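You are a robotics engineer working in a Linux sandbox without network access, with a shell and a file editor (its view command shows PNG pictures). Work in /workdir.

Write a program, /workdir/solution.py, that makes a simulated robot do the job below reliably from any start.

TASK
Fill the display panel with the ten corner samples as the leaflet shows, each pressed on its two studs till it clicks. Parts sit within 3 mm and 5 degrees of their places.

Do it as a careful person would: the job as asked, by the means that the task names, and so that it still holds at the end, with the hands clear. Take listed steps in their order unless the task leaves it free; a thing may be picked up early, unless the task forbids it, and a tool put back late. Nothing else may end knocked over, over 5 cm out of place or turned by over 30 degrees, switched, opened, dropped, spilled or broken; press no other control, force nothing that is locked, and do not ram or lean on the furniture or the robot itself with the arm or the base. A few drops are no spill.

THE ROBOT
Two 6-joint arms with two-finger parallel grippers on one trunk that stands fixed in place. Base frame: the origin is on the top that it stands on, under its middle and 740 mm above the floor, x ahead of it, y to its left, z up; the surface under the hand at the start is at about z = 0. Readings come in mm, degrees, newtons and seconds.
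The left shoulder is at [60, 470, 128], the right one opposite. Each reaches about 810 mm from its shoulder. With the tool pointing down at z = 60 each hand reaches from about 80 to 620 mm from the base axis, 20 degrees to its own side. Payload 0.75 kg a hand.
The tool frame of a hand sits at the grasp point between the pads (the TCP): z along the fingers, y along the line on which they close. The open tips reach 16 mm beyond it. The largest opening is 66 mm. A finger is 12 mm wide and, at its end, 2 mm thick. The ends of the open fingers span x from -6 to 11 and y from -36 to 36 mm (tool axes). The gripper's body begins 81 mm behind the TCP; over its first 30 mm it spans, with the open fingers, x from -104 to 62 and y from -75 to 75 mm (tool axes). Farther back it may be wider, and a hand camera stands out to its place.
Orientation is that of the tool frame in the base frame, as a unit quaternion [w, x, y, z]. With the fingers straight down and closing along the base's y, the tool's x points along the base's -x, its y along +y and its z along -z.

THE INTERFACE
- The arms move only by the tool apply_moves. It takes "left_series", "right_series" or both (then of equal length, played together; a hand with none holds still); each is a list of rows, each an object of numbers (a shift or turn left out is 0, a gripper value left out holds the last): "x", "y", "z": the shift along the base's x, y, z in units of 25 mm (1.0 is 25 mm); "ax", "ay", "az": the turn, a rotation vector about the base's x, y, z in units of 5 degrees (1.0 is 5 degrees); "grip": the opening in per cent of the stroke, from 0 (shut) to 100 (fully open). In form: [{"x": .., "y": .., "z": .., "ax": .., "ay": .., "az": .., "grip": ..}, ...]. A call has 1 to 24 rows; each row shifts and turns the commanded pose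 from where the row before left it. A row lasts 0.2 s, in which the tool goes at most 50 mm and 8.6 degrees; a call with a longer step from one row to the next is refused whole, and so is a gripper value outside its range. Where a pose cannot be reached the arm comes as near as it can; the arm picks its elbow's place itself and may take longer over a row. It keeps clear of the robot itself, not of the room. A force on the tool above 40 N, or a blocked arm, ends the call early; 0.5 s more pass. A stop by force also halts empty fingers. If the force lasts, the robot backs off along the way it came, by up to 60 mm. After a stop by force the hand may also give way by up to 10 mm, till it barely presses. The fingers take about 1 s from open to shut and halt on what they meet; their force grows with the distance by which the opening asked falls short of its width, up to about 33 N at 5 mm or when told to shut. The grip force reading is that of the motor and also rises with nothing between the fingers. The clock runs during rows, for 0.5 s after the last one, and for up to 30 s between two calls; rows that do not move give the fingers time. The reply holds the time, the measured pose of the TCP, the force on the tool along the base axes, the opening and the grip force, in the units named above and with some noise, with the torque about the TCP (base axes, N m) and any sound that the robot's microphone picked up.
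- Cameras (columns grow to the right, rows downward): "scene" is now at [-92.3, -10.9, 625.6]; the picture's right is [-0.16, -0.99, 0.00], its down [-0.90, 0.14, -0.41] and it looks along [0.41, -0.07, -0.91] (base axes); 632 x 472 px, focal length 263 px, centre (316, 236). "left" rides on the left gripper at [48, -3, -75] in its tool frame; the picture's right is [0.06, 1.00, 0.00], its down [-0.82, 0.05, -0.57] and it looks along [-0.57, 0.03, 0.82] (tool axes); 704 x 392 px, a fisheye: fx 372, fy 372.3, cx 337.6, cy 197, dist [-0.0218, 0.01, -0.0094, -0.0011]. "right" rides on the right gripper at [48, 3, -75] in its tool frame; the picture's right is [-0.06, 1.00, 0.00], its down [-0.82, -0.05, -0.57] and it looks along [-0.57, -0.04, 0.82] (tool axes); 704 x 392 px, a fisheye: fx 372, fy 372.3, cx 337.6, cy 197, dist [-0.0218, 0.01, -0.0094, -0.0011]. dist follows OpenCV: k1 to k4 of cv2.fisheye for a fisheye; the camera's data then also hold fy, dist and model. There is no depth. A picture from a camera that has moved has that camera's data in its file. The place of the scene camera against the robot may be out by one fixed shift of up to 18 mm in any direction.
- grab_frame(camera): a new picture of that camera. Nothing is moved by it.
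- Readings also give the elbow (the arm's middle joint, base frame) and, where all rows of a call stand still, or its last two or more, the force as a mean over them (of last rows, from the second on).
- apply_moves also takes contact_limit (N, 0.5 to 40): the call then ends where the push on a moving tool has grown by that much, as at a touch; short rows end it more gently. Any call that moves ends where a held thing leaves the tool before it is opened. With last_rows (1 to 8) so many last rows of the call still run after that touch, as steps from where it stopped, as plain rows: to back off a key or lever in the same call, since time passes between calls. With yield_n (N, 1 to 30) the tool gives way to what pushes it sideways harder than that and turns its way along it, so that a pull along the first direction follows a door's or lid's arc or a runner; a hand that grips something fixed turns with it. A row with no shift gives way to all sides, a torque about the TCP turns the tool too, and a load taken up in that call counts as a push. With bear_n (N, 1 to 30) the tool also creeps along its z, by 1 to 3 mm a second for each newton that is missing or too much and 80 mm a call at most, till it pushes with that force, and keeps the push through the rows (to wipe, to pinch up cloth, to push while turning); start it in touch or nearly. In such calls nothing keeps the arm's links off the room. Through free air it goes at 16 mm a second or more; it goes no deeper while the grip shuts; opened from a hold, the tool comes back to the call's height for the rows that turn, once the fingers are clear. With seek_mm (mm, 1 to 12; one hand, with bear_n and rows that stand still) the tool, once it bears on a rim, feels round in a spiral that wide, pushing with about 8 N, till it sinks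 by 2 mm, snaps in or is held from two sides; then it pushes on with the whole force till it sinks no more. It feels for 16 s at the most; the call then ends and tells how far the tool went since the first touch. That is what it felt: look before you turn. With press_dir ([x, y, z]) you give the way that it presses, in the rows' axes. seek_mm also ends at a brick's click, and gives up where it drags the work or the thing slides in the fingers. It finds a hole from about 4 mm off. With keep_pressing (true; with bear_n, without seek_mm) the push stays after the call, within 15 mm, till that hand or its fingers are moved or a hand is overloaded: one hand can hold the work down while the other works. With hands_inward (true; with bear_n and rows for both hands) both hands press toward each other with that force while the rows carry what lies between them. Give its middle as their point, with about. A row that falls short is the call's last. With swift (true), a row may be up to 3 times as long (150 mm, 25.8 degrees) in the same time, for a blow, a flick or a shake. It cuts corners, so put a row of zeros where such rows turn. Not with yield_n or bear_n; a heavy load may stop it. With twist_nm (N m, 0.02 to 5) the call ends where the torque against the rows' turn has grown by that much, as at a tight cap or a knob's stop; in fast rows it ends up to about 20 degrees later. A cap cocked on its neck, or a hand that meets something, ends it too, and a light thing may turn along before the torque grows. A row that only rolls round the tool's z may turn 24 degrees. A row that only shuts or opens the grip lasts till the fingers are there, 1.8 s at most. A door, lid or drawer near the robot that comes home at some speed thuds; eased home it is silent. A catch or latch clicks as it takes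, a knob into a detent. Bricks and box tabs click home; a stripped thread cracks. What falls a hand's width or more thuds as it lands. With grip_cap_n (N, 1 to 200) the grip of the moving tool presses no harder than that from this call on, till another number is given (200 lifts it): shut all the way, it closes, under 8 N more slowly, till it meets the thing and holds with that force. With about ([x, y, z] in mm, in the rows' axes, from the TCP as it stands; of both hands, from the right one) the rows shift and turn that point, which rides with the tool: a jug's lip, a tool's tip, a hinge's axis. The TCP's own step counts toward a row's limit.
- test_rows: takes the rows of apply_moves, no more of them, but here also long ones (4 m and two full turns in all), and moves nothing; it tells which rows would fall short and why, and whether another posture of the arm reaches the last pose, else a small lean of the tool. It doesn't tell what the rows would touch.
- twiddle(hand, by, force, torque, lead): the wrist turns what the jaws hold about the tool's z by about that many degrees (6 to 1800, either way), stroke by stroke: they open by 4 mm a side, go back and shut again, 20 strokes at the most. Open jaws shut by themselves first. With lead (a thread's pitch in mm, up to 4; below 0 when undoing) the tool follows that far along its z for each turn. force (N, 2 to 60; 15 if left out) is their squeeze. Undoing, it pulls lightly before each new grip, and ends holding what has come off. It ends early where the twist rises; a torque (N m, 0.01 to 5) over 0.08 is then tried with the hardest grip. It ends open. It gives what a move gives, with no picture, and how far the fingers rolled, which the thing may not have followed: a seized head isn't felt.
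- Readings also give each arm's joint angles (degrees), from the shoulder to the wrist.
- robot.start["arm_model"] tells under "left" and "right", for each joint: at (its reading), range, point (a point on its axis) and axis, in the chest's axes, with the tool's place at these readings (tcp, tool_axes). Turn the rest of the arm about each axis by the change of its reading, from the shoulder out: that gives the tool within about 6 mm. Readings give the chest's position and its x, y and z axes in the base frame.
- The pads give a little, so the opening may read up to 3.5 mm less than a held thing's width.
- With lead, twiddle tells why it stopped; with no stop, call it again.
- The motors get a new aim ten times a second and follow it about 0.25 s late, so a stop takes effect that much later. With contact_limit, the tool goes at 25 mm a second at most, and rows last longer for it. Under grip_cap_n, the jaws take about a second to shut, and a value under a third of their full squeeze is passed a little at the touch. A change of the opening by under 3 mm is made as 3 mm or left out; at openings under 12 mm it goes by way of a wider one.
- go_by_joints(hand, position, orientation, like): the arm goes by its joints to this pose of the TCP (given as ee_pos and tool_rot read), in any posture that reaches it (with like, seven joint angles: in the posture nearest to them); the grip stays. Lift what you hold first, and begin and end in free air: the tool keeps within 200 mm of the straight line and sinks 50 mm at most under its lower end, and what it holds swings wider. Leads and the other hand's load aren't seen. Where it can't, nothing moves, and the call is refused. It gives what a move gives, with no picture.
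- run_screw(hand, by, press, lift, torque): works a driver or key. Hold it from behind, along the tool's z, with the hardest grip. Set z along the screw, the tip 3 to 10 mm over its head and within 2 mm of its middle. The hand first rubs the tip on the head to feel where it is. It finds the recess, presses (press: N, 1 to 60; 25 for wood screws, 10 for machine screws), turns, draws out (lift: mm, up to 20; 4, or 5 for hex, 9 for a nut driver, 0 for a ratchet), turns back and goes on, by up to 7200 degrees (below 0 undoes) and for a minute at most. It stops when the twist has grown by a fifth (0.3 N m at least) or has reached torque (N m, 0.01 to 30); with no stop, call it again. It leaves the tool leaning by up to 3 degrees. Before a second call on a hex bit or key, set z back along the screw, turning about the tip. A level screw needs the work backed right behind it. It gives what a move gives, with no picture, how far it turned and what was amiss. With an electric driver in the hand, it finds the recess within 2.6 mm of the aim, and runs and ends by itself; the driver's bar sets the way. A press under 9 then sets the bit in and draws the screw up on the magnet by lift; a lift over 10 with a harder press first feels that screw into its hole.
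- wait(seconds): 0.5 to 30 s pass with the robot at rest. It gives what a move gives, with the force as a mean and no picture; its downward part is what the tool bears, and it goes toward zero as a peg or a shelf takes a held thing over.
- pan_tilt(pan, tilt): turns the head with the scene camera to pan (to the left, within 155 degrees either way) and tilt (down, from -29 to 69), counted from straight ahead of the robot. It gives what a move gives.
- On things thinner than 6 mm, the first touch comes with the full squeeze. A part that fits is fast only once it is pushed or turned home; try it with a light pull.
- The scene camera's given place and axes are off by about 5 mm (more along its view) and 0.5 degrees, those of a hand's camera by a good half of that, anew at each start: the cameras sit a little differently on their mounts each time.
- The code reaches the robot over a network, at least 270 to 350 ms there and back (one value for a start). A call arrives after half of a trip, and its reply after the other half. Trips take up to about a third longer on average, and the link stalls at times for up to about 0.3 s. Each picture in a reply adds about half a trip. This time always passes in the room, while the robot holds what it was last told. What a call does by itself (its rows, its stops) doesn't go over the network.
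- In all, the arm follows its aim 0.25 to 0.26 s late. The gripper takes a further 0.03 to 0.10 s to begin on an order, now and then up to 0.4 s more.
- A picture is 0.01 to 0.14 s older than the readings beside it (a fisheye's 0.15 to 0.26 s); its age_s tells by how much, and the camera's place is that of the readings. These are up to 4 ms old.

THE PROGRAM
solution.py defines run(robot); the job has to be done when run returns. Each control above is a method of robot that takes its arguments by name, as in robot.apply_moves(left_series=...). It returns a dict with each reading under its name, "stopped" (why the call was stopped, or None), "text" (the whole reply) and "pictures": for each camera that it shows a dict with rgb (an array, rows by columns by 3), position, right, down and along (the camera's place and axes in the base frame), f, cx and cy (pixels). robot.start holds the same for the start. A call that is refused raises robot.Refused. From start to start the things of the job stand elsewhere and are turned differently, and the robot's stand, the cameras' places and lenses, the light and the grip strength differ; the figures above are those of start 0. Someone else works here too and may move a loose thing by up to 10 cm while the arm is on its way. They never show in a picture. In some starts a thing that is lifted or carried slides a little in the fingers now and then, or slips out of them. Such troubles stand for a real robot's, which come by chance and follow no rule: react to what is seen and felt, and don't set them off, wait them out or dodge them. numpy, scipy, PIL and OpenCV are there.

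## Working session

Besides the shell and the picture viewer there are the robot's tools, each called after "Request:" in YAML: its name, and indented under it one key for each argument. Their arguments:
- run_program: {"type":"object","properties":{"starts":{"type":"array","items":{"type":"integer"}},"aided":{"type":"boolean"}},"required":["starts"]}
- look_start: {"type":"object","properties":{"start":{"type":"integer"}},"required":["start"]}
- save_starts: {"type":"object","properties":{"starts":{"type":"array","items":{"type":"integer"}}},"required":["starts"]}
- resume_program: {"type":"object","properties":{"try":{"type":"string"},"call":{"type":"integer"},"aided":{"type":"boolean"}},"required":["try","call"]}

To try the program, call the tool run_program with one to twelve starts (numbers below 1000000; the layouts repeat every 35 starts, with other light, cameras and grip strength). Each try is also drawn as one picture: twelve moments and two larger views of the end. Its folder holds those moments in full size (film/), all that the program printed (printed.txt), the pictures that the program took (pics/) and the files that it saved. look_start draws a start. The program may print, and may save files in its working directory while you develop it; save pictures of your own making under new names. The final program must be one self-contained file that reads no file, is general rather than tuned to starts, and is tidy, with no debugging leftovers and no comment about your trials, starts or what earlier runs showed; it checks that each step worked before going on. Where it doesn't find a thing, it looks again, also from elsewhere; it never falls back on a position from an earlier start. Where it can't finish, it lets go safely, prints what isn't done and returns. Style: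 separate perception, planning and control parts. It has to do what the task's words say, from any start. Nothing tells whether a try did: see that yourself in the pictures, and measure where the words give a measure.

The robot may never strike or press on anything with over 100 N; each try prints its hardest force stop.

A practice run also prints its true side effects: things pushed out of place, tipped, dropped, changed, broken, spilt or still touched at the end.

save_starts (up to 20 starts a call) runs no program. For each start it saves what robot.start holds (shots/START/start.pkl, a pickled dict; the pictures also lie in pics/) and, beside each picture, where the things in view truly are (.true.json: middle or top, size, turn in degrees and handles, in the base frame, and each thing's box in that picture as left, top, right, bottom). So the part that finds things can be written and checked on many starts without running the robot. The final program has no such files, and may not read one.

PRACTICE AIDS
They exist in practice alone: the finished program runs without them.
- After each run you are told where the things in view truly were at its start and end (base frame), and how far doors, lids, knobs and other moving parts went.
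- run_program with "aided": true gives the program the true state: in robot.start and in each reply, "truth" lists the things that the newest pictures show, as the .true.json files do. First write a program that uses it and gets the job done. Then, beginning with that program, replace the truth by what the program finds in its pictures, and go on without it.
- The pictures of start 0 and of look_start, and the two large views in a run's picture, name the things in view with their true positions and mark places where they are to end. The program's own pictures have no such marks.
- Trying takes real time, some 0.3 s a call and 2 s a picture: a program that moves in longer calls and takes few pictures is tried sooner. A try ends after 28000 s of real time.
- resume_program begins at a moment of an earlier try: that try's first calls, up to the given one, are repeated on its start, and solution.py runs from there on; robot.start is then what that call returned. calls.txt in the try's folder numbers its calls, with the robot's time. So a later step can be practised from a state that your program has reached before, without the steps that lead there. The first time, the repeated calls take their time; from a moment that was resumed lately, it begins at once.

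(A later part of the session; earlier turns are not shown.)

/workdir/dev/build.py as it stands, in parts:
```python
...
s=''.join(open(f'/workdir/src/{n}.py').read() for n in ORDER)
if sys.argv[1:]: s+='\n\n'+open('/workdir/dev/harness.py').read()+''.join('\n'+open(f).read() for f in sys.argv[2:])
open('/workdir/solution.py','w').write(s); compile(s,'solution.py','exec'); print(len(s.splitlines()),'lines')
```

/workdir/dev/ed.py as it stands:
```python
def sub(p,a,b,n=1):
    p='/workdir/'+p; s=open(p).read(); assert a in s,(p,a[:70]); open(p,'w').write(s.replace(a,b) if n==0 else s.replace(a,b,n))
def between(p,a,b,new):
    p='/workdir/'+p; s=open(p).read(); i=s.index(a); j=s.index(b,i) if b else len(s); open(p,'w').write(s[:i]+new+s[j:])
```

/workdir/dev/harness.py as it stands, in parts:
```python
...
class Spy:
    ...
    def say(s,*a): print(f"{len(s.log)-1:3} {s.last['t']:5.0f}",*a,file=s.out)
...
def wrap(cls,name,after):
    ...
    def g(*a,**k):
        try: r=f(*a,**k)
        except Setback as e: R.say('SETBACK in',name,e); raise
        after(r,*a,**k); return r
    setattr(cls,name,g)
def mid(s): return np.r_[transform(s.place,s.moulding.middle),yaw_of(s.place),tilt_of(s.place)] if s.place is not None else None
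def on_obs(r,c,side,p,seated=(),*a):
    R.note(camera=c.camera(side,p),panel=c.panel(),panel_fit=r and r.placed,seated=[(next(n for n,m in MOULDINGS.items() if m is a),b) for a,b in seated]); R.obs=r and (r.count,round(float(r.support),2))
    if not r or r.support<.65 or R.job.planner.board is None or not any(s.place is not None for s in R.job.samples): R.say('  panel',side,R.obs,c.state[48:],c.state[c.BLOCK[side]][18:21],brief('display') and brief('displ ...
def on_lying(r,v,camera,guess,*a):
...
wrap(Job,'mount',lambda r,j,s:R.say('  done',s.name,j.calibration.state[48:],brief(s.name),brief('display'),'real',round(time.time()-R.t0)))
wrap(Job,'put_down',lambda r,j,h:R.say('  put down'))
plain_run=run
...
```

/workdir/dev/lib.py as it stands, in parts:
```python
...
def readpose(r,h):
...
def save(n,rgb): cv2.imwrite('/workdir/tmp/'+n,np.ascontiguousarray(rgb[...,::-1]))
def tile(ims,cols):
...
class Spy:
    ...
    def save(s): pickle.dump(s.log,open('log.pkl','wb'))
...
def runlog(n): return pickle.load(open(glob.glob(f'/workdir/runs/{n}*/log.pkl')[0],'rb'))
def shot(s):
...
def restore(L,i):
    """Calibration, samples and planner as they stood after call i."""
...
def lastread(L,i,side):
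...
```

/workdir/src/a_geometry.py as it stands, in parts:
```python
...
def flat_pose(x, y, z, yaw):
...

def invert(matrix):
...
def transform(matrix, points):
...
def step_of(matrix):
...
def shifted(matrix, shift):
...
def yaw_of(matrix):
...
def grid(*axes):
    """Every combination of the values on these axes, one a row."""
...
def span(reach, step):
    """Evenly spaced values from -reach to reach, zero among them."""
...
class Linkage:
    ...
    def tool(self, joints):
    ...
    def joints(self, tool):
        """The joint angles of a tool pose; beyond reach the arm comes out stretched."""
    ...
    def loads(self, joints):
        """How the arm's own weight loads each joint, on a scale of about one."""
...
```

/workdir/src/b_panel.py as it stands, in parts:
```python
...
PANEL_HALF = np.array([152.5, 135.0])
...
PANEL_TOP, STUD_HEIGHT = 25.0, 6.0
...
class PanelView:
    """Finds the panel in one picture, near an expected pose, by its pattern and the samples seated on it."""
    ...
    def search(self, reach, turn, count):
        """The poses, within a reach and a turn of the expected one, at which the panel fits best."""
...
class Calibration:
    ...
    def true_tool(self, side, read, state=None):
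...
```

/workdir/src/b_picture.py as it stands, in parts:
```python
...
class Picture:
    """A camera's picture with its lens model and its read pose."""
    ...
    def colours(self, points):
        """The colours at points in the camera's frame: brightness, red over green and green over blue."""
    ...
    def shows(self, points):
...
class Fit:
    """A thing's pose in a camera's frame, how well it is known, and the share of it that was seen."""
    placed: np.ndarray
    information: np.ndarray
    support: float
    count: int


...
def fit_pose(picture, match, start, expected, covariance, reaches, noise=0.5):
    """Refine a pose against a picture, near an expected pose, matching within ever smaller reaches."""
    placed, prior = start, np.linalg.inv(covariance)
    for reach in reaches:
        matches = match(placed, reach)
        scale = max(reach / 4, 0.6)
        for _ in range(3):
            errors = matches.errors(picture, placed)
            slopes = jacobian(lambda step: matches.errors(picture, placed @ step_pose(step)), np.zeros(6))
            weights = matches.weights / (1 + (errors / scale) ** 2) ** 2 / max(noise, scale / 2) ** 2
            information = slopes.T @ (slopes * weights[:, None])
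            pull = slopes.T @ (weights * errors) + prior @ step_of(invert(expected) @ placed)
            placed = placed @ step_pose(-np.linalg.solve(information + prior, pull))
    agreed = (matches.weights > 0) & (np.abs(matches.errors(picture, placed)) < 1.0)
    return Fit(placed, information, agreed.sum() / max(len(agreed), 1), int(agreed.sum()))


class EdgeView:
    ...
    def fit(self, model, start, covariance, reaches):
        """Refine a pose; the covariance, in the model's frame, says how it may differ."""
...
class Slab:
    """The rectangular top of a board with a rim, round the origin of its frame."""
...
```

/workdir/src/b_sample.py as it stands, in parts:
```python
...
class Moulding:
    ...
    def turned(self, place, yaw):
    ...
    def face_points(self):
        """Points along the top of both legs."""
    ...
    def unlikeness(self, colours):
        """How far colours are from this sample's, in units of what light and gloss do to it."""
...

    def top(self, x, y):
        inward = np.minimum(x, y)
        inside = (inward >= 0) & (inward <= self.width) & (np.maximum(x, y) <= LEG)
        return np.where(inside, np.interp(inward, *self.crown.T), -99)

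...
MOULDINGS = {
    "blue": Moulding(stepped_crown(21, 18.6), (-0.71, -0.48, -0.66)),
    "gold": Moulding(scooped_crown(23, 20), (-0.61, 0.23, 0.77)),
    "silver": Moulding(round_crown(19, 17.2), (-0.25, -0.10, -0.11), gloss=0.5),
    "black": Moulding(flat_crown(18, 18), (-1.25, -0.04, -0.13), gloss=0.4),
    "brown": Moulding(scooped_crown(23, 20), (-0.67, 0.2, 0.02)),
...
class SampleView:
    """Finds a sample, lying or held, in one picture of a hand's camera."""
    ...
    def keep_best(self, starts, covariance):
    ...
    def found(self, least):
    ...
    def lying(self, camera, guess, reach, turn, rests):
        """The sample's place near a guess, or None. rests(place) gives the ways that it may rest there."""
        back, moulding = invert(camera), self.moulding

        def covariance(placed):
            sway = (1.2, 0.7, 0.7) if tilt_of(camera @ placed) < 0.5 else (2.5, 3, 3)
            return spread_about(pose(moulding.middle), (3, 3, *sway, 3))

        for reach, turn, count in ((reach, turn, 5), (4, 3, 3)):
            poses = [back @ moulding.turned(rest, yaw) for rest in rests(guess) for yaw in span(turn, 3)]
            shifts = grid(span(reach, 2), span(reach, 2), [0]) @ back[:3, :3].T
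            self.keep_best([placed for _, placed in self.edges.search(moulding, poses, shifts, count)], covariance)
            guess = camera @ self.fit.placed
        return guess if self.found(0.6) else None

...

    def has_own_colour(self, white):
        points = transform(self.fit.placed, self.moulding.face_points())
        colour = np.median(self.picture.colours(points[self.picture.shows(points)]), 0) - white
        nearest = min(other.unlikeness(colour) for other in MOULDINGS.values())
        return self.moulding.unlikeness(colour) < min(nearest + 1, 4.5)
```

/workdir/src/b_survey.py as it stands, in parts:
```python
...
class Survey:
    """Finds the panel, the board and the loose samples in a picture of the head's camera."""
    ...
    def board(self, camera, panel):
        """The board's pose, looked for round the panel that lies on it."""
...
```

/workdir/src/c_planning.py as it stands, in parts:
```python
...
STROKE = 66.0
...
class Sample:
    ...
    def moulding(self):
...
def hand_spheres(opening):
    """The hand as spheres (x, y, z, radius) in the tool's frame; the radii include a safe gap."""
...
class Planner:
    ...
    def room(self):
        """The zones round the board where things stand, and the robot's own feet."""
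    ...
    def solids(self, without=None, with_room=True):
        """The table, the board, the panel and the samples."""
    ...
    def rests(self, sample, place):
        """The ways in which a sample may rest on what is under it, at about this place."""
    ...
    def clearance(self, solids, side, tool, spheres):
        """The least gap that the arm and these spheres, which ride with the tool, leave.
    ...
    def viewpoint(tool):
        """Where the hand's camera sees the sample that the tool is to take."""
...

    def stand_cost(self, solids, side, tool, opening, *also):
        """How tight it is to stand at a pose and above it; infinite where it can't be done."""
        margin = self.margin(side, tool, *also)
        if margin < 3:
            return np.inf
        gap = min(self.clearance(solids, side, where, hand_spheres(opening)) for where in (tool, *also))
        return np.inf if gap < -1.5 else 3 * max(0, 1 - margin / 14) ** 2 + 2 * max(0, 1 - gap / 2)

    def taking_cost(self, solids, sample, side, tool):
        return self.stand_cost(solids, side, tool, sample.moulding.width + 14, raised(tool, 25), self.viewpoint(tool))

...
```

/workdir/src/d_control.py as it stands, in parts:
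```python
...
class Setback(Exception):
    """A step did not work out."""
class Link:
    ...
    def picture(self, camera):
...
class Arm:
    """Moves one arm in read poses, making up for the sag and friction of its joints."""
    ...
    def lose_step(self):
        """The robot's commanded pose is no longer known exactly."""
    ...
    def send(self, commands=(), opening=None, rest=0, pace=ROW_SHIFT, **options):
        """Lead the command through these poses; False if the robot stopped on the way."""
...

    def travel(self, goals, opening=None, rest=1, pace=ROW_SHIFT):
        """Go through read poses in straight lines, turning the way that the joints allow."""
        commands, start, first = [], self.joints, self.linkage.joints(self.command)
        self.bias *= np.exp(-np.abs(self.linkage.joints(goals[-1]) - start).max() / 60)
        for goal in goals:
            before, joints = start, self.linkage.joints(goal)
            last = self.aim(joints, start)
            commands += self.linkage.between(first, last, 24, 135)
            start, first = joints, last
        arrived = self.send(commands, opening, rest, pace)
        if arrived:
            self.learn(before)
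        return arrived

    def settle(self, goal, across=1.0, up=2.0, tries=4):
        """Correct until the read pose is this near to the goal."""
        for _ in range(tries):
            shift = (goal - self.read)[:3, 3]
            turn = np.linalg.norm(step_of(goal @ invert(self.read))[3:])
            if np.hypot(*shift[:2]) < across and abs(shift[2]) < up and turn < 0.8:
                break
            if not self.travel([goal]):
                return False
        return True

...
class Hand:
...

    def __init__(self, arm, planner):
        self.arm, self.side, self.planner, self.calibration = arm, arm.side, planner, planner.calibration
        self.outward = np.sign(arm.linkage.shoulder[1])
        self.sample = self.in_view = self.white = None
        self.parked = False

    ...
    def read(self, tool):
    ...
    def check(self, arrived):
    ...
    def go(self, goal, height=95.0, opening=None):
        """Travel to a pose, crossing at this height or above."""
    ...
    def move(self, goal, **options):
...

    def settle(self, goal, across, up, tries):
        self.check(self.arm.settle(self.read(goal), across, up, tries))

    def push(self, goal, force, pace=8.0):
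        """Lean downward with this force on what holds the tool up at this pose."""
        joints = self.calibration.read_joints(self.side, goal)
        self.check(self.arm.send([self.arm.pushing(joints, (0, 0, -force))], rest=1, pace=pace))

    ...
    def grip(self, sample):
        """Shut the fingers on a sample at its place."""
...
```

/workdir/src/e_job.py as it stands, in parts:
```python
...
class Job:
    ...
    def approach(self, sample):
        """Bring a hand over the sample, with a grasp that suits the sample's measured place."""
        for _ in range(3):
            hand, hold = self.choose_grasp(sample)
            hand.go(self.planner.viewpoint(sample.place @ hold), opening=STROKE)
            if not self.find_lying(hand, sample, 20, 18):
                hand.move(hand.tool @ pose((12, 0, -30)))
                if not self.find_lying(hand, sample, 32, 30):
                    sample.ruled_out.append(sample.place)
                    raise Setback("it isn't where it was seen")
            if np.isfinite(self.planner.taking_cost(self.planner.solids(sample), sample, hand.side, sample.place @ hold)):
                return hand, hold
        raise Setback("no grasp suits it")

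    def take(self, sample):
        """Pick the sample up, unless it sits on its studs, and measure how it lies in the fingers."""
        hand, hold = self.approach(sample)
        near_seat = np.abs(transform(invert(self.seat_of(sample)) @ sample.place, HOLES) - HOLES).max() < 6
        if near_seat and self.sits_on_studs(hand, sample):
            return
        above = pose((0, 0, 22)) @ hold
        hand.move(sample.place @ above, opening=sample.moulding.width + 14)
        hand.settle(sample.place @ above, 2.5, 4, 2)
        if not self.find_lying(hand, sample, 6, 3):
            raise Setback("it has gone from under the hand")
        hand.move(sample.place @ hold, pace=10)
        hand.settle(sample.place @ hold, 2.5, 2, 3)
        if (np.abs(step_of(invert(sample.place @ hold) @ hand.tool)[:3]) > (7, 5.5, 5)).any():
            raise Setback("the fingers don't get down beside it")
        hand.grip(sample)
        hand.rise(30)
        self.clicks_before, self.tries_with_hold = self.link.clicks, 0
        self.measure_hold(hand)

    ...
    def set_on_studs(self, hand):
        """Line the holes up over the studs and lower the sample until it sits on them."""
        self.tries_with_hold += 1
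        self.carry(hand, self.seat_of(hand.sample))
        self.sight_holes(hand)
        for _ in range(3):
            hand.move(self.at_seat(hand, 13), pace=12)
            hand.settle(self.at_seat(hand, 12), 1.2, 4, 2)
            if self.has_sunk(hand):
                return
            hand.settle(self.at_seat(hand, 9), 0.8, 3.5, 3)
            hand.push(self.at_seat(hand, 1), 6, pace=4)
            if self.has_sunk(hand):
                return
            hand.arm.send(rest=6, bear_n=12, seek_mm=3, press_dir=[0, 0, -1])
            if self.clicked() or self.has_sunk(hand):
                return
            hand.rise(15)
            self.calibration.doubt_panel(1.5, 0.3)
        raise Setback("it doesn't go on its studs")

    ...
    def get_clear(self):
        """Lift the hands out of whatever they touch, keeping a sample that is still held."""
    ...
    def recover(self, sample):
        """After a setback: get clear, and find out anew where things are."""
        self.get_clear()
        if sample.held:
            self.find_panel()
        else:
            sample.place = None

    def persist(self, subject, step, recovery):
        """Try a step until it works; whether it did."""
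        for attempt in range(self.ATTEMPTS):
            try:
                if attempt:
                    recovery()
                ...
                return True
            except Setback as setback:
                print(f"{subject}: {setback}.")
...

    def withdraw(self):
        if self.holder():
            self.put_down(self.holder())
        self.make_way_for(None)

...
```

```bash
cd /workdir && cat > tmp/sk.py <<'E'
exec(open('/workdir/dev/lib.py').read())
np.set_printoptions(precision=1,suppress=True,linewidth=220)
first=True
for run in ('022_start22','022_start15','022_start12','022_start9'):
    L=runlog(run)
    for i,(n,k,r) in enumerate(L):
        if 'seek_mm' in k:
            side='left' if 'left_series' in k else 'right'
            if first: print(r['stopped']); first=False
            c,S,P=restore(L,i); lk=c.linkages[side]
            before=L[i-1][1]['snap']['hands'][side][3]; rb=readpose(lastread(L,i-1,side),side); ra=readpose(r,side)
            # sum of rows until resync
            j=i+1; tot=np.zeros(3)
            while L[j][0]!='go_by_joints':
                for row in L[j][1].get(side+'_series',[]): tot+=25*np.array([row.get(a,0) for a in 'xyz'])
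                j+=1
            free=readpose(lastread(L,j-1,side),side)
            J=lk.joints(free); sag=(lk.tool(J+Arm.SAG*lk.loads(J))-free)[:3,3]
            cmd=free[:3,3]+sag-tot
            print(run[4:],i,side,'cmd0-read0',(before-rb)[:3,3],'seek moved',(ra-rb)[:3,3],'F',np.array(r[side+'_contact_force']),'| est cmd-read',cmd-ra[:3,3],'sag',sag,'est cmd - cmd0',cmd-before[:3,3])
E
OMP_NUM_THREADS=1 timeout 500 python tmp/sk.py
```

```text
stopped in row 6 (right hand): it sank and bears again, or is held from two sides; the commanded pose is now the measured one
start22 45 right cmd0-read0 [ 0.6  1.6 -7.6] seek moved [ 2.7 -0.1 -4.9] F [-1.1 -2.8  2.9] | est cmd-read [1.9 2.4 7.4] sag [ 2.   2.1 12.8] est cmd - cmd0 [ 4.1  0.7 10.1]
start22 98 right cmd0-read0 [-0.3 -0.6 -5.8] seek moved [ 2.9  0.9 -4.4] F [-2.3 -3.8  0.8] | est cmd-read [ 2.   1.6 -2.7] sag [ 2.   2.8 11.7] est cmd - cmd0 [ 5.2  3.1 -1.3]
start22 194 right cmd0-read0 [ 0.7 -2.2 -2.9] seek moved [ 1.9 -0.2 -4.5] F [-2.3 -3.9 -0.7] | est cmd-read [ 2.2  2.7 -3.3] sag [ 1.7  3.1 13. ] est cmd - cmd0 [ 3.4  4.7 -4.9]
start22 254 left cmd0-read0 [ 0.5 -2.6  1.9] seek moved [-0.3  0.9 -3.1] F [-1.3  2.8  3.1] | est cmd-read [ 1.4 -2.3 -2.9] sag [ 1.8 -3.3 10.6] est cmd - cmd0 [ 0.6  1.3 -7.9]
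start22 283 right cmd0-read0 [-0.4 -1.2 -3.2] seek moved [ 2.2 -1.4 -5.3] F [ 6.8 12.2  6.6] | est cmd-read [-6.1 -5.5 -9.5] sag [1.7 3.8 8.7] est cmd - cmd0 [ -3.6  -5.6 -11.6]
start22 309 right cmd0-read0 [ 0.6  0.4 -0.7] seek moved [ 3.1  0.4 -4.8] F [ 1.8  9.  12.5] | est cmd-read [  2.9  -5.3 -10.5] sag [ 1.   2.7 12.4] est cmd - cmd0 [  5.4  -5.3 -14.5]
start15 38 right cmd0-read0 [-1.3  0.6 -5.5] seek moved [ 1.8  1.8 -1. ] F [-6.4 -6.6  9.4] | est cmd-read [-1.   5.  -2.8] sag [ 3.   2.7 11.7] est cmd - cmd0 [2.  6.1 1.7]
start15 106 right cmd0-read0 [ 0.3 -0.9 -6.1] seek moved [-2.9  1.2 -2.5] F [ 1.4 -2.6  3.7] | est cmd-read [-9.4  7.6 -6.8] sag [ 3.   3.2 10.2] est cmd - cmd0 [-12.6   9.8  -3.2]
start15 117 right cmd0-read0 [ 0.1  0.5 -3.1] seek moved [-2.6  1.1 -5.6] F [-1.  -0.2  4.8] | est cmd-read [ 2.2  1.4 -2.5] sag [ 2.7  2.9 10.3] est cmd - cmd0 [-0.4  2.  -4.9]
start15 176 right cmd0-read0 [-3.  -0.1 -7. ] seek moved [-0.8  3.2 -4.7] F [-0.8 -1.4  3.7] | est cmd-read [ 1.1  1.9 -1.6] sag [1.9 3.3 9.3] est cmd - cmd0 [3.3 5.2 0.7]
start15 280 left cmd0-read0 [ 0.3  0.1 -6.7] seek moved [ 1.4 -1.2 -5.4] F [ 2.2 -4.   6. ] | est cmd-read [ 0.9 -1.  -1.8] sag [ 1.5 -3.1 11.9] est cmd - cmd0 [ 2.1 -2.4 -0.5]
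start15 312 right cmd0-read0 [-0.1 -2.3 -4.5] seek moved [-1.1  3.4 -5.3] F [-0.3 -1.8  4.1] | est cmd-read [ 1.3  0.7 -1.9] sag [1.9 3.6 7.8] est cmd - cmd0 [ 0.3  6.4 -2.7]
start15 342 right cmd0-read0 [ 0.9 -0.  -6.3] seek moved [-2.2  2.6 -5.5] F [ 0.6 -0.8  4.4] | est cmd-read [1.5 2.3 0.2] sag [ 1.1  3.2 11.5] est cmd - cmd0 [-1.5  4.9  1. ]
start12 244 left cmd0-read0 [0.3 2.2 0.7] seek moved [ 0.6 -0.9 -3.2] F [-4.5 -2.1 10.9] | est cmd-read [ 15.3   9.6 -12.1] sag [ 1.9 -3.  10.6] est cmd - cmd0 [ 15.7   6.5 -16.1]
start12 272 right cmd0-read0 [-0.2  1.1 -1.6] seek moved [ 0.1  4.1 -5. ] F [-0.9 -1.7  4.7] | est cmd-read [ 1.   1.5 -0.6] sag [1.7 3.6 9. ] est cmd - cmd0 [ 1.2  4.5 -4. ]
start9 241 left cmd0-read0 [ 0.4 -4.2 -7.4] seek moved [ 1.  -1.7 -4.9] F [-0.6  1.2  2.6] | est cmd-read [ 0.5 -0.8 -1.3] sag [ 1.8 -3.4 10.6] est cmd - cmd0 [1.1 1.7 1.2]
```

```bash
cd /workdir && OMP_NUM_THREADS=1 timeout 500 python tmp/pr.py 022_start22 right display 272 291 | cut -c1-200; sed -n '/^254/,/^291/p' runs/022_start22/trace.txt | cut -c1-160
```

```text
272 apply 1 t 508.3 true [ 458.  -219.5   31. ] cmd-read [2.1 0.3 5.3] F [-0.2  0.5  3.1] w 20.3   ([356.0, -16.0, 20.0], -90.0, [9.0, 31.0])
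273 apply 4 t 510.0 true [ 456.8 -219.9   57.2] cmd-read [ 4.3  3.2 21. ] F [ 0.4 -0.1 -2.7] w 20.3   ([356.0, -16.0, 20.0], -90.0, [9.0, 31.0])
275 apply 10 t 513.5 true [246.2 -57.1  82.9] cmd-read [1.8 2.3 7.9] F [-2.2 -3.8 -0.4] w 20.3   ([356.0, -16.0, 20.0], -90.0, [9.0, 31.0])
277 apply 4 t 516.2 true [247.4 -56.8  56.4] cmd-read [0.  0.6 3.9] F [0.4 0.7 0.7] w 20.3   ([356.0, -16.0, 20.0], -90.0, [9.0, 31.0])
278 apply 2 t 517.4 true [247.7 -57.8  55.6] cmd-read [-0.9  1.9 13.9] F [ 2.1  5.1 -0.4] w 20.3   ([356.0, -16.0, 20.0], -90.0, [9.0, 31.0])
279 apply 2 t 518.7 true [246.6 -58.6  55.6] cmd-read [-1.3  2.1 15.4] F [ 2.5  5.1 -0.8] w 20.3   ([356.0, -16.0, 20.0], -90.0, [9.0, 31.0])
281 apply 7 t 522.0 true [245.5 -57.7  52.2] cmd-read [-0.4 -1.2 -3.2] F [-1.5 -2.  13.2] w 20.3   ([356.0, -16.0, 20.0], -90.0, [9.0, 31.0])
283 apply 6 t 539.9 true [247.8 -59.   46.9] cmd-read [-2.6  0.2  2.1] F [ 6.8 12.2  6.6] w 20.3   ([356.0, -16.0, 20.0], -90.0, [9.0, 31.0])
285 apply 4 t 542.3 true [247.7 -59.3  46.6] cmd-read [-2.8 -4.1 -5.5] F [ 6.8  9.1 21.6] w 20.3   ([356.0, -16.0, 20.0], -90.0, [9.0, 31.0])
286 apply 2 t 543.6 true [248.3 -59.1  45.6] cmd-read [-4.2 -6.  -8.2] F [ 6.7 13.1 23.9] w 20.3 snap  ([356.0, -16.0, 20.0], -90.0, [9.0, 31.0])
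287 apply 3 t 545.0 true [248.2 -59.2  45.6] cmd-read [ 0.7  3.  11.4] F [ 7.4 10.8  6.2] w 20.3   ([356.0, -16.0, 20.0], -90.0, [9.0, 31.0])
288 apply 1 t 546.2 true [246.3 -61.7  43.6] cmd-read [ 2.6  5.5 13.4] F [4.6 6.9 2.1] w 27.7   ([356.0, -16.0, 20.0], -90.0, [9.0, 31.0])
289 apply 3 t 547.7 true [240.  -68.4  75.5] cmd-read [ 8.4 12.2 29.6] F [ 0.2 -0.9 -1.8] w 30.4   ([353.0, -21.0, 20.0], -89.0, [9.0, 31.0])
290 go_by 0 t 548.8 true [240.1 -68.   76. ] cmd-read [ 8.3 11.8 29.1] F [ 0.4 -0.7 -0.1] w 30.4   ([353.0, -21.0, 20.0], -89.0, [9.0, 31.0])
254   478    ! apply_moves stopped in row 6 (left hand): it sank and bears again, or is held from two sides; the commanded pose is now th  
255   478   holes [ 0.1 -0.3  1.9  0.1 -0.3  1.5] (168, 0.79) F [-1.1  1.3  9.4]
258   483    ! apply_moves  snap 
258   483   press left in grip True [-1.  -0.3 20.2] w 21.4
263   489   done white [353.3 -12.8   0.1] ([299.0, 48.0, 34.0], -90.0, 0, [25.0, 43.0]) ([356.0, -16.0, 20.0], -90.0, 0, [9.0, 31.0]) real 890
265   496 == orange right at [ 461.4 -238.2   18.   143.9    0. ] hold [36.  10.5 21.5] lean 0 flipped False
268   502   lying orange True 0.99 152 moved [ 3.   0.2  0.9 -0.7  0.6  4.8] z,tilt [9.9 0.9] ([463.0, -240.0, 18.0], -76.0, 0, [9.0, 27.0])
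274   510   took gap [37.  10.6  4.5] w 20.3
276   514   holes [ 2.3  0.7 36.7  2.2  0.6 36.4] (191, 0.76) F [-2.2 -4.7 -0.9]
280   519   holes [1.2 1.8 9.2 1.  1.7 9.2] (123, 0.81) F [ 2.5  5.1 -0.8]
282   522   holes [2.5 1.6 6.  2.4 1.5 5.9] (125, 0.84) F [-1.5 -2.  13.2]
284   540   holes [0.1 0.5 1.7 0.1 0.5 1.6] (118, 0.81) F [0.6 0.1 9.3]
286   544    ! apply_moves  snap 
286   544   press right in grip True [ 6.7 13.1 23.9] w 20.3
291   549   done orange [349.2 -18.    1.3] ([247.0, -87.0, 34.0], -89.0, 0, [25.0, 43.0]) ([353.0, -21.0, 20.0], -89.0, 0, [9.0, 31.0]) real 982
```

```bash
cd /workdir && cat > tmp/e1.py <<'E'
exec(open('/workdir/dev/ed.py').read())
sub('src/b_picture.py','''    """A thing's pose in a camera's frame, how well it is known, and the share of it that was seen."""
    placed: np.ndarray
    information: np.ndarray
    support: float
    count: int
''','''    """A thing's pose in a camera's frame, how well it is known, and which of its model's points were found."""
    placed: np.ndarray
    information: np.ndarray
    points: np.ndarray
    agreed: np.ndarray

    @property
    def count(self):
        return int(self.agreed.sum())

    @property
    def support(self):
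        return self.count / max(len(self.agreed), 1)
''')
sub('src/b_picture.py','''    return Fit(placed, information, agreed.sum() / max(len(agreed), 1), int(agreed.sum()))''','''    return Fit(placed, information, matches.points, agreed)''')
E
python tmp/e1.py; cat > tmp/leg.py <<'E'
exec(open('/workdir/dev/lib.py').read())
rng=np.random.default_rng(0); out=[]
def stats(v,white):
    f=v.fit; m=v.moulding; legs=[f.agreed[a>m.width+4] for a in f.points.T[:2]]
    pts=transform(f.placed,m.face_points()); cols=[]
    for P in np.split(pts,2):
        ok=v.picture.shows(P)
        if ok.sum()>5:
            c=np.median(v.picture.colours(P[ok]),0)-white; cols.append((m.unlikeness(c),m.unlikeness(c)-min(o.unlikeness(c) for o in MOULDINGS.values())))
    cols=np.max(cols,0) if cols else (9,9)
    return [f.support,f.count,min([l.mean() for l in legs if len(l)>15]+[1]),min(len(l) for l in legs),*cols]
for run in sys.argv[1:]:
    L=runlog(run)
    for i,(n,k,r) in enumerate(L):
        if k.get('kind')=='lying':
            side=k['camera_name'] if 'camera_name' in k else list(r['pictures'])[0]
            p=Picture(r['pictures'][side]); p.clear=k['clear'].astype(np.float32); c,S,P=restore(L,i); s=S[k['name']]; white=k['snap']['hands'][side][2]
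            true=k['camera']@k['placed']; v=SampleView(p,s.moulding); v.keep_best([k['placed']],lambda _:np.eye(6))
            out.append((run,i,k['name'],'logged',true[2,3],*stats(v,white)))
            if true[2,3]<20 and (k['camera'][2,3]>135):
              for t in range(2):
                a=rng.uniform(0,6.28); d=rng.uniform(40,80); g=shifted(s.moulding.turned(true,rng.uniform(-20,20)),(d*np.cos(a),d*np.sin(a),0))
                v=SampleView(p,s.moulding); q=v.lying(k['camera'],g,32,30,lambda x:P.rests(s,x))
                e=np.linalg.norm(transform(k['camera']@v.fit.placed,s.moulding.middle)-transform(true,s.moulding.middle))
                out.append((run,i,k['name'],'false' if e>4 else 'refound',e,*stats(v,white)))
pickle.dump(out,open(f'/workdir/tmp/leg_{sys.argv[1]}.pkl','wb'))
E
(OMP_NUM_THREADS=1 timeout 560 python tmp/leg.py 022_start22 022_start9 & OMP_NUM_THREADS=1 timeout 560 python tmp/leg.py 022_start15 022_start12; wait); python - <<'E'
import pickle,glob,numpy as np
np.set_printoptions(precision=2,suppress=True,linewidth=200)
o=sum((pickle.load(open(f,'rb')) for f in glob.glob('/workdir/tmp/leg_*.pkl')),[])
for kind in('logged','refound','false'):
    a=[x for x in o if x[3]==kind]; print(kind,len(a))
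    key=(lambda x:x[7]) if kind!='false' else (lambda x:-x[5])
    for x in sorted(a,key=key)[:12]: print('  ',x[0][4:],x[1],x[2],np.array(x[4:]))
    if kind=='logged':
        print(' colour')
        for x in sorted(a,key=lambda x:-x[9])[:6]+sorted(a,key=lambda x:-x[10])[:6]: print('  ',x[0][4:],x[1],x[2],np.array(x[4:]))
E
```

```text
logged 131
   start22 134 brown [  9.03   0.52 184.     0.4  128.     4.07   3.13]
   start15 261 pink [ 27.01   0.66 130.     0.49  74.     0.61   0.  ]
   start22 151 brown [  8.72   0.89 200.     0.5   18.     1.68   0.  ]
   start22 136 brown [  8.86   0.62 211.     0.53 138.     3.32   1.84]
   start22 138 brown [  8.19   0.64 142.     0.61  17.     3.51   2.13]
   start22 210 pink [  8.02   0.67 182.     0.63  96.     0.71   0.  ]
   start12 187 pink [  9.25   0.76 215.     0.66  96.     0.83   0.  ]
   start12 106 black [  9.41   0.77 219.     0.68  96.     1.01   0.  ]
   start12 48 blue [ 25.     0.76 178.     0.68  17.     1.48   0.  ]
   start15 24 blue [ -1.6    0.79 249.     0.68 116.     2.13   0.  ]
   start22 131 black [ 25.62   0.8  228.     0.69  96.     0.9    0.  ]
   start12 127 black [ 25.43   0.84 238.     0.69  96.     1.31   0.  ]
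 colour
   start12 285 green [  9.65   0.94 284.     0.89 101.     4.08   0.8 ]
   start22 134 brown [  9.03   0.52 184.     0.4  128.     4.07   3.13]
   start12 287 green [  9.62   0.98 193.     0.89  18.     4.02   0.62]
   start22 138 brown [  8.19   0.64 142.     0.61  17.     3.51   2.13]
   start12 307 green [ 25.77   0.91 174.     0.77  35.     3.5    0.  ]
   start22 136 brown [  8.86   0.62 211.     0.53 138.     3.32   1.84]
   start22 134 brown [  9.03   0.52 184.     0.4  128.     4.07   3.13]
   start22 138 brown [  8.19   0.64 142.     0.61  17.     3.51   2.13]
   start22 136 brown [  8.86   0.62 211.     0.53 138.     3.32   1.84]
   start12 285 green [  9.65   0.94 284.     0.89 101.     4.08   0.8 ]
   start12 287 green [  9.62   0.98 193.     0.89  18.     4.02   0.62]
   start15 128 silver [ 24.33   0.93 145.     0.88  62.     1.26   0.38]
refound 4
   start12 226 white [  0.06   0.84 267.     0.7  116.     0.71   0.  ]
   start22 176 red [  0.09   0.94 146.     0.94  60.     1.57   0.  ]
   start15 89 silver [  0.01   0.97 148.     0.97  58.     1.14   0.  ]
   start22 83 silver [  0.02   0.96 150.     0.98  62.     0.56   0.  ]
false 94
   start9 159 red [101.87   1.    73.     1.     0.    15.47  15.02]
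   start9 159 red [102.07   1.    62.     1.     0.    15.04  14.73]
   start22 83 silver [123.49   0.96  44.     0.96   0.     9.     9.  ]
   start12 159 red [97.06  0.94 49.    0.94  0.   17.25 16.21]
   start9 161 red [94.52  0.93 53.    0.93  0.    5.6   4.64]
   start12 159 red [97.1   0.92 48.    0.92  0.   17.31 16.26]
   start15 89 silver [91.07  0.89 31.    0.89  0.    1.02  0.  ]
   start12 157 red [ 80.83   0.85 114.     0.81  47.     5.45   4.72]
   start22 26 blue [  7.8    0.81 257.     0.8  126.     1.12   0.  ]
   start12 257 orange [79.7   0.78 42.    0.78  0.    3.67  0.8 ]
   start15 24 blue [ 20.86   0.77 139.     0.68  34.     7.12   2.46]
   start12 157 red [29.95  0.77 98.    0.68 34.    5.29  4.53]
```

```bash
cd /workdir && python - <<'E'
import pickle,glob,numpy as np
np.set_printoptions(precision=2,suppress=True,linewidth=200)
o=sum((pickle.load(open(f,'rb')) for f in glob.glob('/workdir/tmp/leg_*.pkl')),[])
for x in o:
    if x[3]=='false' and x[5]>.55 and x[6]>40 and x[10]<1.8 and x[9]<6.5: print('  ',x[0][4:],x[1],x[2],np.array(x[4:]))
import collections
d=collections.defaultdict(list)
for x in o:
    if x[3]=='logged' and x[10]<1.5: d[x[2]].append((x[5],x[9]))
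for k,v in d.items(): print(k,np.min(v,0)[0].round(2),np.max(v,0)[1].round(2))
E
```

```text
   start22 26 blue [  7.8    0.81 257.     0.8  126.     1.12   0.  ]
   start22 26 blue [44.21  0.7  74.    0.7   0.    0.64  0.  ]
   start22 111 black [ 34.71   0.68 201.     0.62 110.     2.15   1.32]
   start22 111 black [ 18.64   0.65 185.     0.66  96.     1.49   0.3 ]
   start22 236 white [ 14.44   0.7  221.     0.6  126.     1.77   0.98]
   start22 236 white [ 20.51   0.58 157.     0.61  83.     2.26   1.45]
   start9 103 black [43.48  0.56 54.    0.56  4.    1.13  0.  ]
   start9 129 brown [78.63  0.71 66.    0.71  0.    4.44  1.13]
   start15 161 brown [ 19.74   0.64 180.     0.49  79.     3.2    1.76]
   start12 52 gold [109.26   0.69 129.     0.68   0.     3.96   0.  ]
   start12 52 gold [107.79   0.75 135.     0.74   0.     4.35   0.  ]
   start12 78 silver [29.63  0.66 65.    0.46 28.    1.22  0.  ]
   start12 257 orange [79.7   0.78 42.    0.78  0.    3.67  0.8 ]
blue 0.76 3.0
gold 0.86 2.63
silver 0.87 1.26
black 0.77 1.31
brown 0.89 2.64
red 0.93 2.01
pink 0.66 1.6
white 0.83 0.82
orange 0.91 2.8
green 0.91 4.08
```

```bash
cd /workdir && cat > tmp/mv.py <<'E'
# which things moved when (from the truth in an aided log)
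exec(open('/workdir/dev/lib.py').read())
for run in sys.argv[1:]:
    L=runlog(run); last={}
    for i,(n,k,r) in enumerate(L):
        for t in r.get('truth',[]):
            nm=t['name']; v=(*t['centre'],t['yaw'])
            if any(nm.startswith(c) for c in MOULDINGS) or nm.startswith('display'): continue
            if nm in last and last[nm][1]!=v: print(run,nm,'calls',last[nm][0],i,last[nm][1],v)
            last[nm]=(i,v)
E
OMP_NUM_THREADS=1 timeout 300 python tmp/mv.py 022_start22 022_start9 022_start12 022_start15 | cut -c1-200 | head -30; grep "==" runs/022_start22/trace.txt | cut -c1-140
```

```text
 23    49 == blue right at [ 292.2 -451.6   16.6 -159.3    9.5] hold [36.  10.5 21.5] lean 0 flipped False
 56   122 == gold left at [399.  362.8  19.  128.9   0. ] hold [42.  11.5 21.5] lean 0 flipped True
 80   158 == silver right at [ 502.5 -385.3   17.6 -156.1    0. ] hold [36.9  9.5 22.3] lean 10 flipped False
108   217 == black left at [460.2 213.8  18.  134.9   0. ] hold [ 9.  33.  21.5] lean 0 flipped False
132   252 == brown left at [247.9 214.   19.  128.9   0. ] hold [44.9 11.5 22.3] lean 10 flipped True
147   273 == brown left at [301.9 223.9  19.  134.9   0. ] hold [44.9 11.5 22.3] lean 10 flipped True
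173   314 == red right at [ 356.9 -237.    18.   149.9    0. ] hold [10.  37.9 22.3] lean 10 flipped False
206   387 == pink left at [287.3 351.3  17.5 149.9   0. ] hold [35.9  9.  22.3] lean 10 flipped False
234   436 == white left at [357.4 216.9  18.  134.9   0. ] hold [11.  37.  21.5] lean 0 flipped False
265   496 == orange right at [ 461.4 -238.2   18.   143.9    0. ] hold [36.  10.5 21.5] lean 0 flipped False
292   549 == green right at [ 249.9 -235.    18.   134.9    0. ] hold [35.  10.  21.5] lean 0 flipped FalseTraceback (most recent call last):
  File "/workdir/tmp/mv.py", line 7, in <module>
    nm=t['name']; v=(*t['centre'],t['yaw'])
                                  ~^^^^^^^
KeyError: 'yaw'
```

```bash
cd /workdir && sed -i "s/t\['yaw'\])/t.get('yaw'))/" tmp/mv.py && OMP_NUM_THREADS=1 timeout 300 python tmp/mv.py 022_start22 022_start9 022_start12 022_start15 | cut -c1-200 | head -30
```

```text
022_start22 shirt tray calls 57 58 (422.0, 505.0, 45.0, -90.0) (422.0, 506.0, 45.0, -90.0)
022_start22 yellow shirt calls 59 60 (424.0, 509.0, 36.0, None) (424.0, 510.0, 36.0, None)
```

```bash
cd /workdir && OMP_NUM_THREADS=1 timeout 500 python tmp/pr.py 022_start22 left gold 54 66 | cut -c1-220; cat > tmp/q.py <<'E'
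exec(open('/workdir/dev/lib.py').read())
L=runlog('022_start22')
for t in L[0][2]['truth']:
    if not any(t['name'].startswith(c) for c in MOULDINGS): print({k:v for k,v in t.items() if k!='box'})
c,S,P=restore(L,57); print(P.board[:3,3],yaw_of(P.board))
for i in (57,59,60,61):
    r=lastread(L,i,'left'); t=c.true_tool('left',readpose(r,'left')); print(i,t[:3,3],t[:3,0],t[:3,2],r['left_elbow'],P.clearance(P.room(),'left',t,hand_spheres(66)),r['left_contact_force'])
save('a.png',tile([L[58][2]['pictures']['left']['rgb'],L[22][2]['pictures']['scene']['rgb']],2))
E
OMP_NUM_THREADS=1 python tmp/q.py | cut -c1-250
```

```text
55 apply 0 t 122.3 true [301.5 401.1 231.9] cmd-read [1.5 0.5 6.3] F [ 0.1  0.2 -0.2] w 65.9   ([401.0, 358.0, 19.0], -96.0, [9.0, 29.0])
57 go_by 0 t 123.7 true [301.6 401.1 232.5] cmd-read [1.4 0.5 5.7] F [-2.2  1.2 -2.6] w 65.9   ([401.0, 358.0, 19.0], -96.0, [9.0, 29.0])
58 apply 13 t 127.2 true [393.9 395.5  81.3] cmd-read [ 0.6 -0.1  0.7] F [ 0.7 -0.5  3. ] w 65.9   ([401.0, 358.0, 19.0], -96.0, [9.0, 29.0])
60 apply 2 t 129.3 true [398.1 383.6  52. ] cmd-read [ 0.8 -0.6  1. ] F [0.2 0.6 2.3] w 37.1   ([401.0, 358.0, 19.0], -96.0, [9.0, 29.0])
62 apply 4 t 131.6 true [397.7 382.7  29.7] cmd-read [ 1.1 -0.2  1.1] F [-0.3  0.7  1.6] w 37.1   ([401.0, 358.0, 19.0], -96.0, [9.0, 29.0])
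63 apply 1 t 133.0 true [397.2 383.   29.2] cmd-read [ 1.5 -0.5  1.6] F [ 0.8 -0.9  5.8] w 22.2   ([401.0, 358.0, 19.0], -96.0, [9.0, 29.0])
64 apply 3 t 134.4 true [396.4 384.2  57. ] cmd-read [ 5.8 -1.1 12.9] F [ 0.2 -0.7 -4.5] w 22.2   ([400.0, 359.0, 47.0], -96.0, [36.0, 57.0])
66 apply 13 t 138.5 true [443.1  72.3  82.8] cmd-read [ 3.6 -1.9  8.9] F [-3.6  4.5 -0.3] w 22.2   ([448.0, 47.0, 73.0], -90.0, [62.0, 83.0])
{'name': 'display panel', 'centre': [357.0, -15.0, 20.0], 'size': [270.0, 305.0, 22.0], 'yaw': -90.0, 'tilt': 0, 'foot_top_z': [9.0, 31.0]}
{'name': 'sample job board', 'centre': [357.0, -15.0, 5.0], 'size': [860.0, 330.0, 9.0], 'yaw': -90.0, 'tilt': 0, 'foot_top_z': [0.0, 9.0]}
{'name': 'leaflet', 'centre': [647.0, -1.0, 133.0], 'size': [420.0, 193.0, 265.0], 'yaw': -90.0, 'tilt': 0, 'foot_top_z': [0.0, 265.0]}
{'name': 'yellow shirt', 'centre': [424.0, 509.0, 36.0], 'corners': [[333.0, 454.0, 10.0], [493.0, 448.0, 12.0], [525.0, 559.0, 12.0], [345.0, 575.0, 31.0]], 'top_z': 118.0, 'own_corners': [[319.0, 494.0, 6.0], [407.0, 469.0, 6.0], [493.0, 448.0, 12.
{'name': 'shirt tray', 'centre': [422.0, 505.0, 45.0], 'size': [150.0, 240.0, 90.0], 'yaw': -90.0, 'tilt': 0, 'foot_top_z': [0.0, 90.0]}
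[355.63 -11.12   9.  ] -0.05395868625527985
57 [301.56 401.08 232.54] [-1.   -0.01 -0.01] [ 0.01 -0.   -1.  ] [10.8, 484.1, 430.0] 47.92957738519463 [-2.2, 1.2, -2.6]
59 [393.87 395.46  81.34] [-0.62  0.78 -0.  ] [ 0. -0. -1.] [135.9, 453.8, 424.0] -0.6851893130822677 [0.7, -0.5, 3.0]
60 [398.11 383.59  52.  ] [-0.63  0.78  0.01] [-0.  0. -1.] [156.1, 445.9, 417.0] 0.36971199847664543 [0.2, 0.6, 2.3]
61 [398.11 383.59  52.  ] [-0.63  0.78  0.01] [-0.  0. -1.] [156.1, 445.9, 417.0] 0.36971199847664543 [0.2, 0.6, 2.3]Traceback (most recent call last):
  File "/workdir/tmp/q.py", line 8, in <module>
    save('a.png',tile([L[58][2]['pictures']['left']['rgb'],L[22][2]['pictures']['scene']['rgb']],2))
                       ~~~~~~~~~~~~~~~~~~~~^^^^^^^^
KeyError: 'left'
```

```bash
cd /workdir && cat > tmp/e2.py <<'E'
exec(open('/workdir/dev/ed.py').read())
# per-leg colour, stricter wide search
between('src/b_sample.py','    def has_own_colour',None,'''    def has_own_colour(self, white):
        """Whether each leg that shows has the sample's colour."""
        legs = np.split(transform(self.fit.placed, self.moulding.face_points()), 2)
        legs = [points[self.picture.shows(points)] for points in legs]
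        colours = [np.median(self.picture.colours(points), 0) - white for points in legs if len(points) > 5]
        return bool(colours) and all(self.moulding.has_colour(colour) for colour in colours)
''')
sub('src/b_sample.py','''    def top(self, x, y):''','''    def has_colour(self, colour):
        nearest = min(other.unlikeness(colour) for other in MOULDINGS.values())
        return self.unlikeness(colour) < min(nearest + 1.3, 5.5)

    def top(self, x, y):''')
sub('src/b_sample.py','''        for reach, turn, count in ((reach, turn, 5), (4, 3, 3)):
            poses = [back @ moulding.turned(rest, yaw) for rest in rests(guess) for yaw in span(turn, 3)]
            shifts = grid(span(reach, 2), span(reach, 2), [0]) @ back[:3, :3].T
''','''        for near, angle, count in ((reach, turn, 5), (4, 3, 3)):
            poses = [back @ moulding.turned(rest, yaw) for rest in rests(guess) for yaw in span(angle, 3)]
            shifts = grid(span(near, 2), span(near, 2), [0]) @ back[:3, :3].T
''')
sub('src/b_sample.py','''        return guess if self.found(0.6) else None''','''        return guess if self.found(0.6 if reach < 25 else 0.72) else None''')
# opening at the viewpoint
sub('src/c_planning.py','''    def stand_cost(self''','''    def viewing_opening(self, sample, side, tool):
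        """The fingers open wide to clear the camera's view, unless it is tight there."""
        roomy = self.clearance(self.solids(), side, self.viewpoint(tool), hand_spheres(STROKE)) > 3
        return STROKE if roomy else sample.taking_opening

    def stand_cost(self''')
sub('src/c_planning.py','''side, tool, sample.moulding.width + 14, raised''','''side, tool, sample.taking_opening, raised''')
sub('src/c_planning.py','''    @property
    def seat(self):''','''    @property
    def taking_opening(self):
        return self.moulding.width + 14

    @property
    def seat(self):''')
sub('src/e_job.py','''            hand.go(self.planner.viewpoint(sample.place @ hold), opening=STROKE)
''','''            tool = sample.place @ hold
            hand.go(self.planner.viewpoint(tool), opening=self.planner.viewing_opening(sample, hand.side, tool))
''')
sub('src/e_job.py','''self.planner.solids(sample), sample, hand.side, sample.place @ hold)):
                return hand, hold''','''self.planner.solids(sample), sample, hand.side, sample.place @ hold)):
                return hand, hold''')
sub('src/e_job.py','''opening=sample.moulding.width + 14)''','''opening=sample.taking_opening)''')
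# guarded descent
sub('src/e_job.py','''        hand.move(sample.place @ hold, pace=10)
        hand.settle(sample.place @ hold, 2.5, 2, 3)
        if (np.abs(step_of(invert(sample.place @ hold) @ hand.tool)[:3]) > (7, 5.5, 5)).any():
            raise Setback("the fingers don't get down beside it")
        hand.grip(sample)''','''        hand.reach_down(sample.place @ hold)
        hand.grip(sample)''')
sub('src/d_control.py','''    def push(self, goal''','''    def reach_down(self, goal):
        """Lower the open fingers on either side of a sample's leg, stopping at a touch."""
        self.move(goal, pace=10, contact_limit=self.TOUCH)
        if self.tool[2, 3] - goal[2, 3] < 7:
            self.settle(goal, 2.5, 2, 3, contact_limit=self.TOUCH)
        if (np.abs(step_of(invert(goal) @ self.tool)[:3]) > (7, 5.5, 5)).any():
            raise Setback("the fingers don't get down beside it")

    def seek(self):
        """Let the robot feel for the studs, then give way to the sideways push that this may leave."""
        arm = self.arm
        arm.send(rest=6, bear_n=12, seek_mm=3, press_dir=[0, 0, -1])
        for _ in range(3):
            sideways = arm.force * (1, 1, 0)
            if np.linalg.norm(sideways) < 6:
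                break
            arm.send([shifted(arm.command, 0.4 * sideways)], rest=2)
            arm.lose_step()

    def push(self, goal''')
sub('src/d_control.py','''    def __init__(self, arm, planner):''','''    TOUCH = 16

    def __init__(self, arm, planner):''')
sub('src/d_control.py','''    def settle(self, goal, across, up, tries):
        self.check(self.arm.settle(self.read(goal), across, up, tries))''','''    def settle(self, goal, across, up, tries, **options):
        self.check(self.arm.settle(self.read(goal), across, up, tries, **options))''')
sub('src/d_control.py','''    def settle(self, goal, across=1.0, up=2.0, tries=4):''','''    def settle(self, goal, across, up, tries, **options):''')
sub('src/d_control.py','''            if not self.travel([goal]):''','''            if not self.travel([goal], **options):''')
sub('src/d_control.py','''    def travel(self, goals, opening=None, rest=1, pace=ROW_SHIFT):''','''    def travel(self, goals, opening=None, rest=1, **options):''')
sub('src/d_control.py','''        arrived = self.send(commands, opening, rest, pace)''','''        arrived = self.send(commands, opening, rest, **options)''')
sub('src/e_job.py','''            hand.arm.send(rest=6, bear_n=12, seek_mm=3, press_dir=[0, 0, -1])
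''','''            hand.seek()
''')
# withdrawing
sub('src/e_job.py','''    def withdraw(self):
''','''    def withdraw(self):
        self.get_clear()
''')
sub('src/e_job.py','''                    self.get_clear()
                    break''','''                    break''')
sub('src/e_job.py','''            except Setback as setback:''','''            except (Setback, ValueError) as setback:''')
s=open('/workdir/dev/harness.py').read()
s=s.replace("""        except Setback as e: R.say('SETBACK in',name,e); raise
""","""        except Setback as e:
            if not hasattr(e,'told'): R.say('SETBACK in',name,str(e)[:150]); e.told=1
            raise
        except Exception as e:
            if not hasattr(e,'told'): R.say('EXC',traceback.format_exc()); e.told=1
            raise
""")
s=s.replace("wrap(Job,'put_down'","for _n in ('prepare','recover','withdraw'): wrap(Job,_n,lambda *a:0)\nwrap(Hand,'seek',lambda r,h:R.say('  seek F',h.arm.force))\nwrap(Job,'put_down'")
open('/workdir/dev/harness.py','w').write(s)
E
python tmp/e2.py && python dev/build.py dev && cat tmp/t_sv.py | head -50
```

```text
1931 lines
exec(open('/workdir/dev/lib.py').read())
np.set_printoptions(precision=1)
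for run in sys.argv[1:]:
    L=runlog(run); seen=set()
    for i,(n,k,r) in enumerate(L):
        if k.get('kind')=='survey':
            c,S,P=restore(L,i); seated=[(s.moulding,s.seat) for s in S.values() if s.seated]
            if len(seated) in seen: continue
            seen.add(len(seated)); sv=Survey(Picture(r['pictures']['scene'])); cam=k['head_error']@sv.picture.camera; t=time.time()
            starts=sv.search(Slab(PANEL_HALF,5.7),cam,flat_pose(360,0,PANEL_TOP,0),160,30,2)
            f=[PanelView(sv.picture,s,seated).fit(np.diag([4,4,6,.2,.2,1])**2) for s in starts]
            print(i,len(seated),[(round(x.support,2),x.count,step_of(invert(c.panel())@cam@x.placed)) for x in f],round(time.time()-t,1))
```

```bash
cd /workdir && cat > tmp/t_sv2.py <<'E'
exec(open('/workdir/dev/lib.py').read())
for s in range(80):
    st,T=shot(s); sv=Survey(Picture(st['pictures']['scene'])); cam=sv.picture.camera
    starts=sv.search(Slab(PANEL_HALF,5.7),cam,flat_pose(360,0,PANEL_TOP,0),160,30,2)
    f=max((PanelView(sv.picture,x).fit(np.diag([4,4,6,.2,.2,1])**2) for x in starts),key=lambda f:f.support)
    t=next(t for t in T if t['name'].startswith('display')); q=cam@f.placed
    print(s,round(f.support,2),f.count,q[:3,3]-(*t['centre'][:2],25),round(yaw_of(q)-t['yaw']-90,1),flush=True)
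E
(OMP_NUM_THREADS=1 timeout 1500 python tmp/t_sv2.py > tmp/sv2.txt 2>&1 &)
```

```text
(no output)
```

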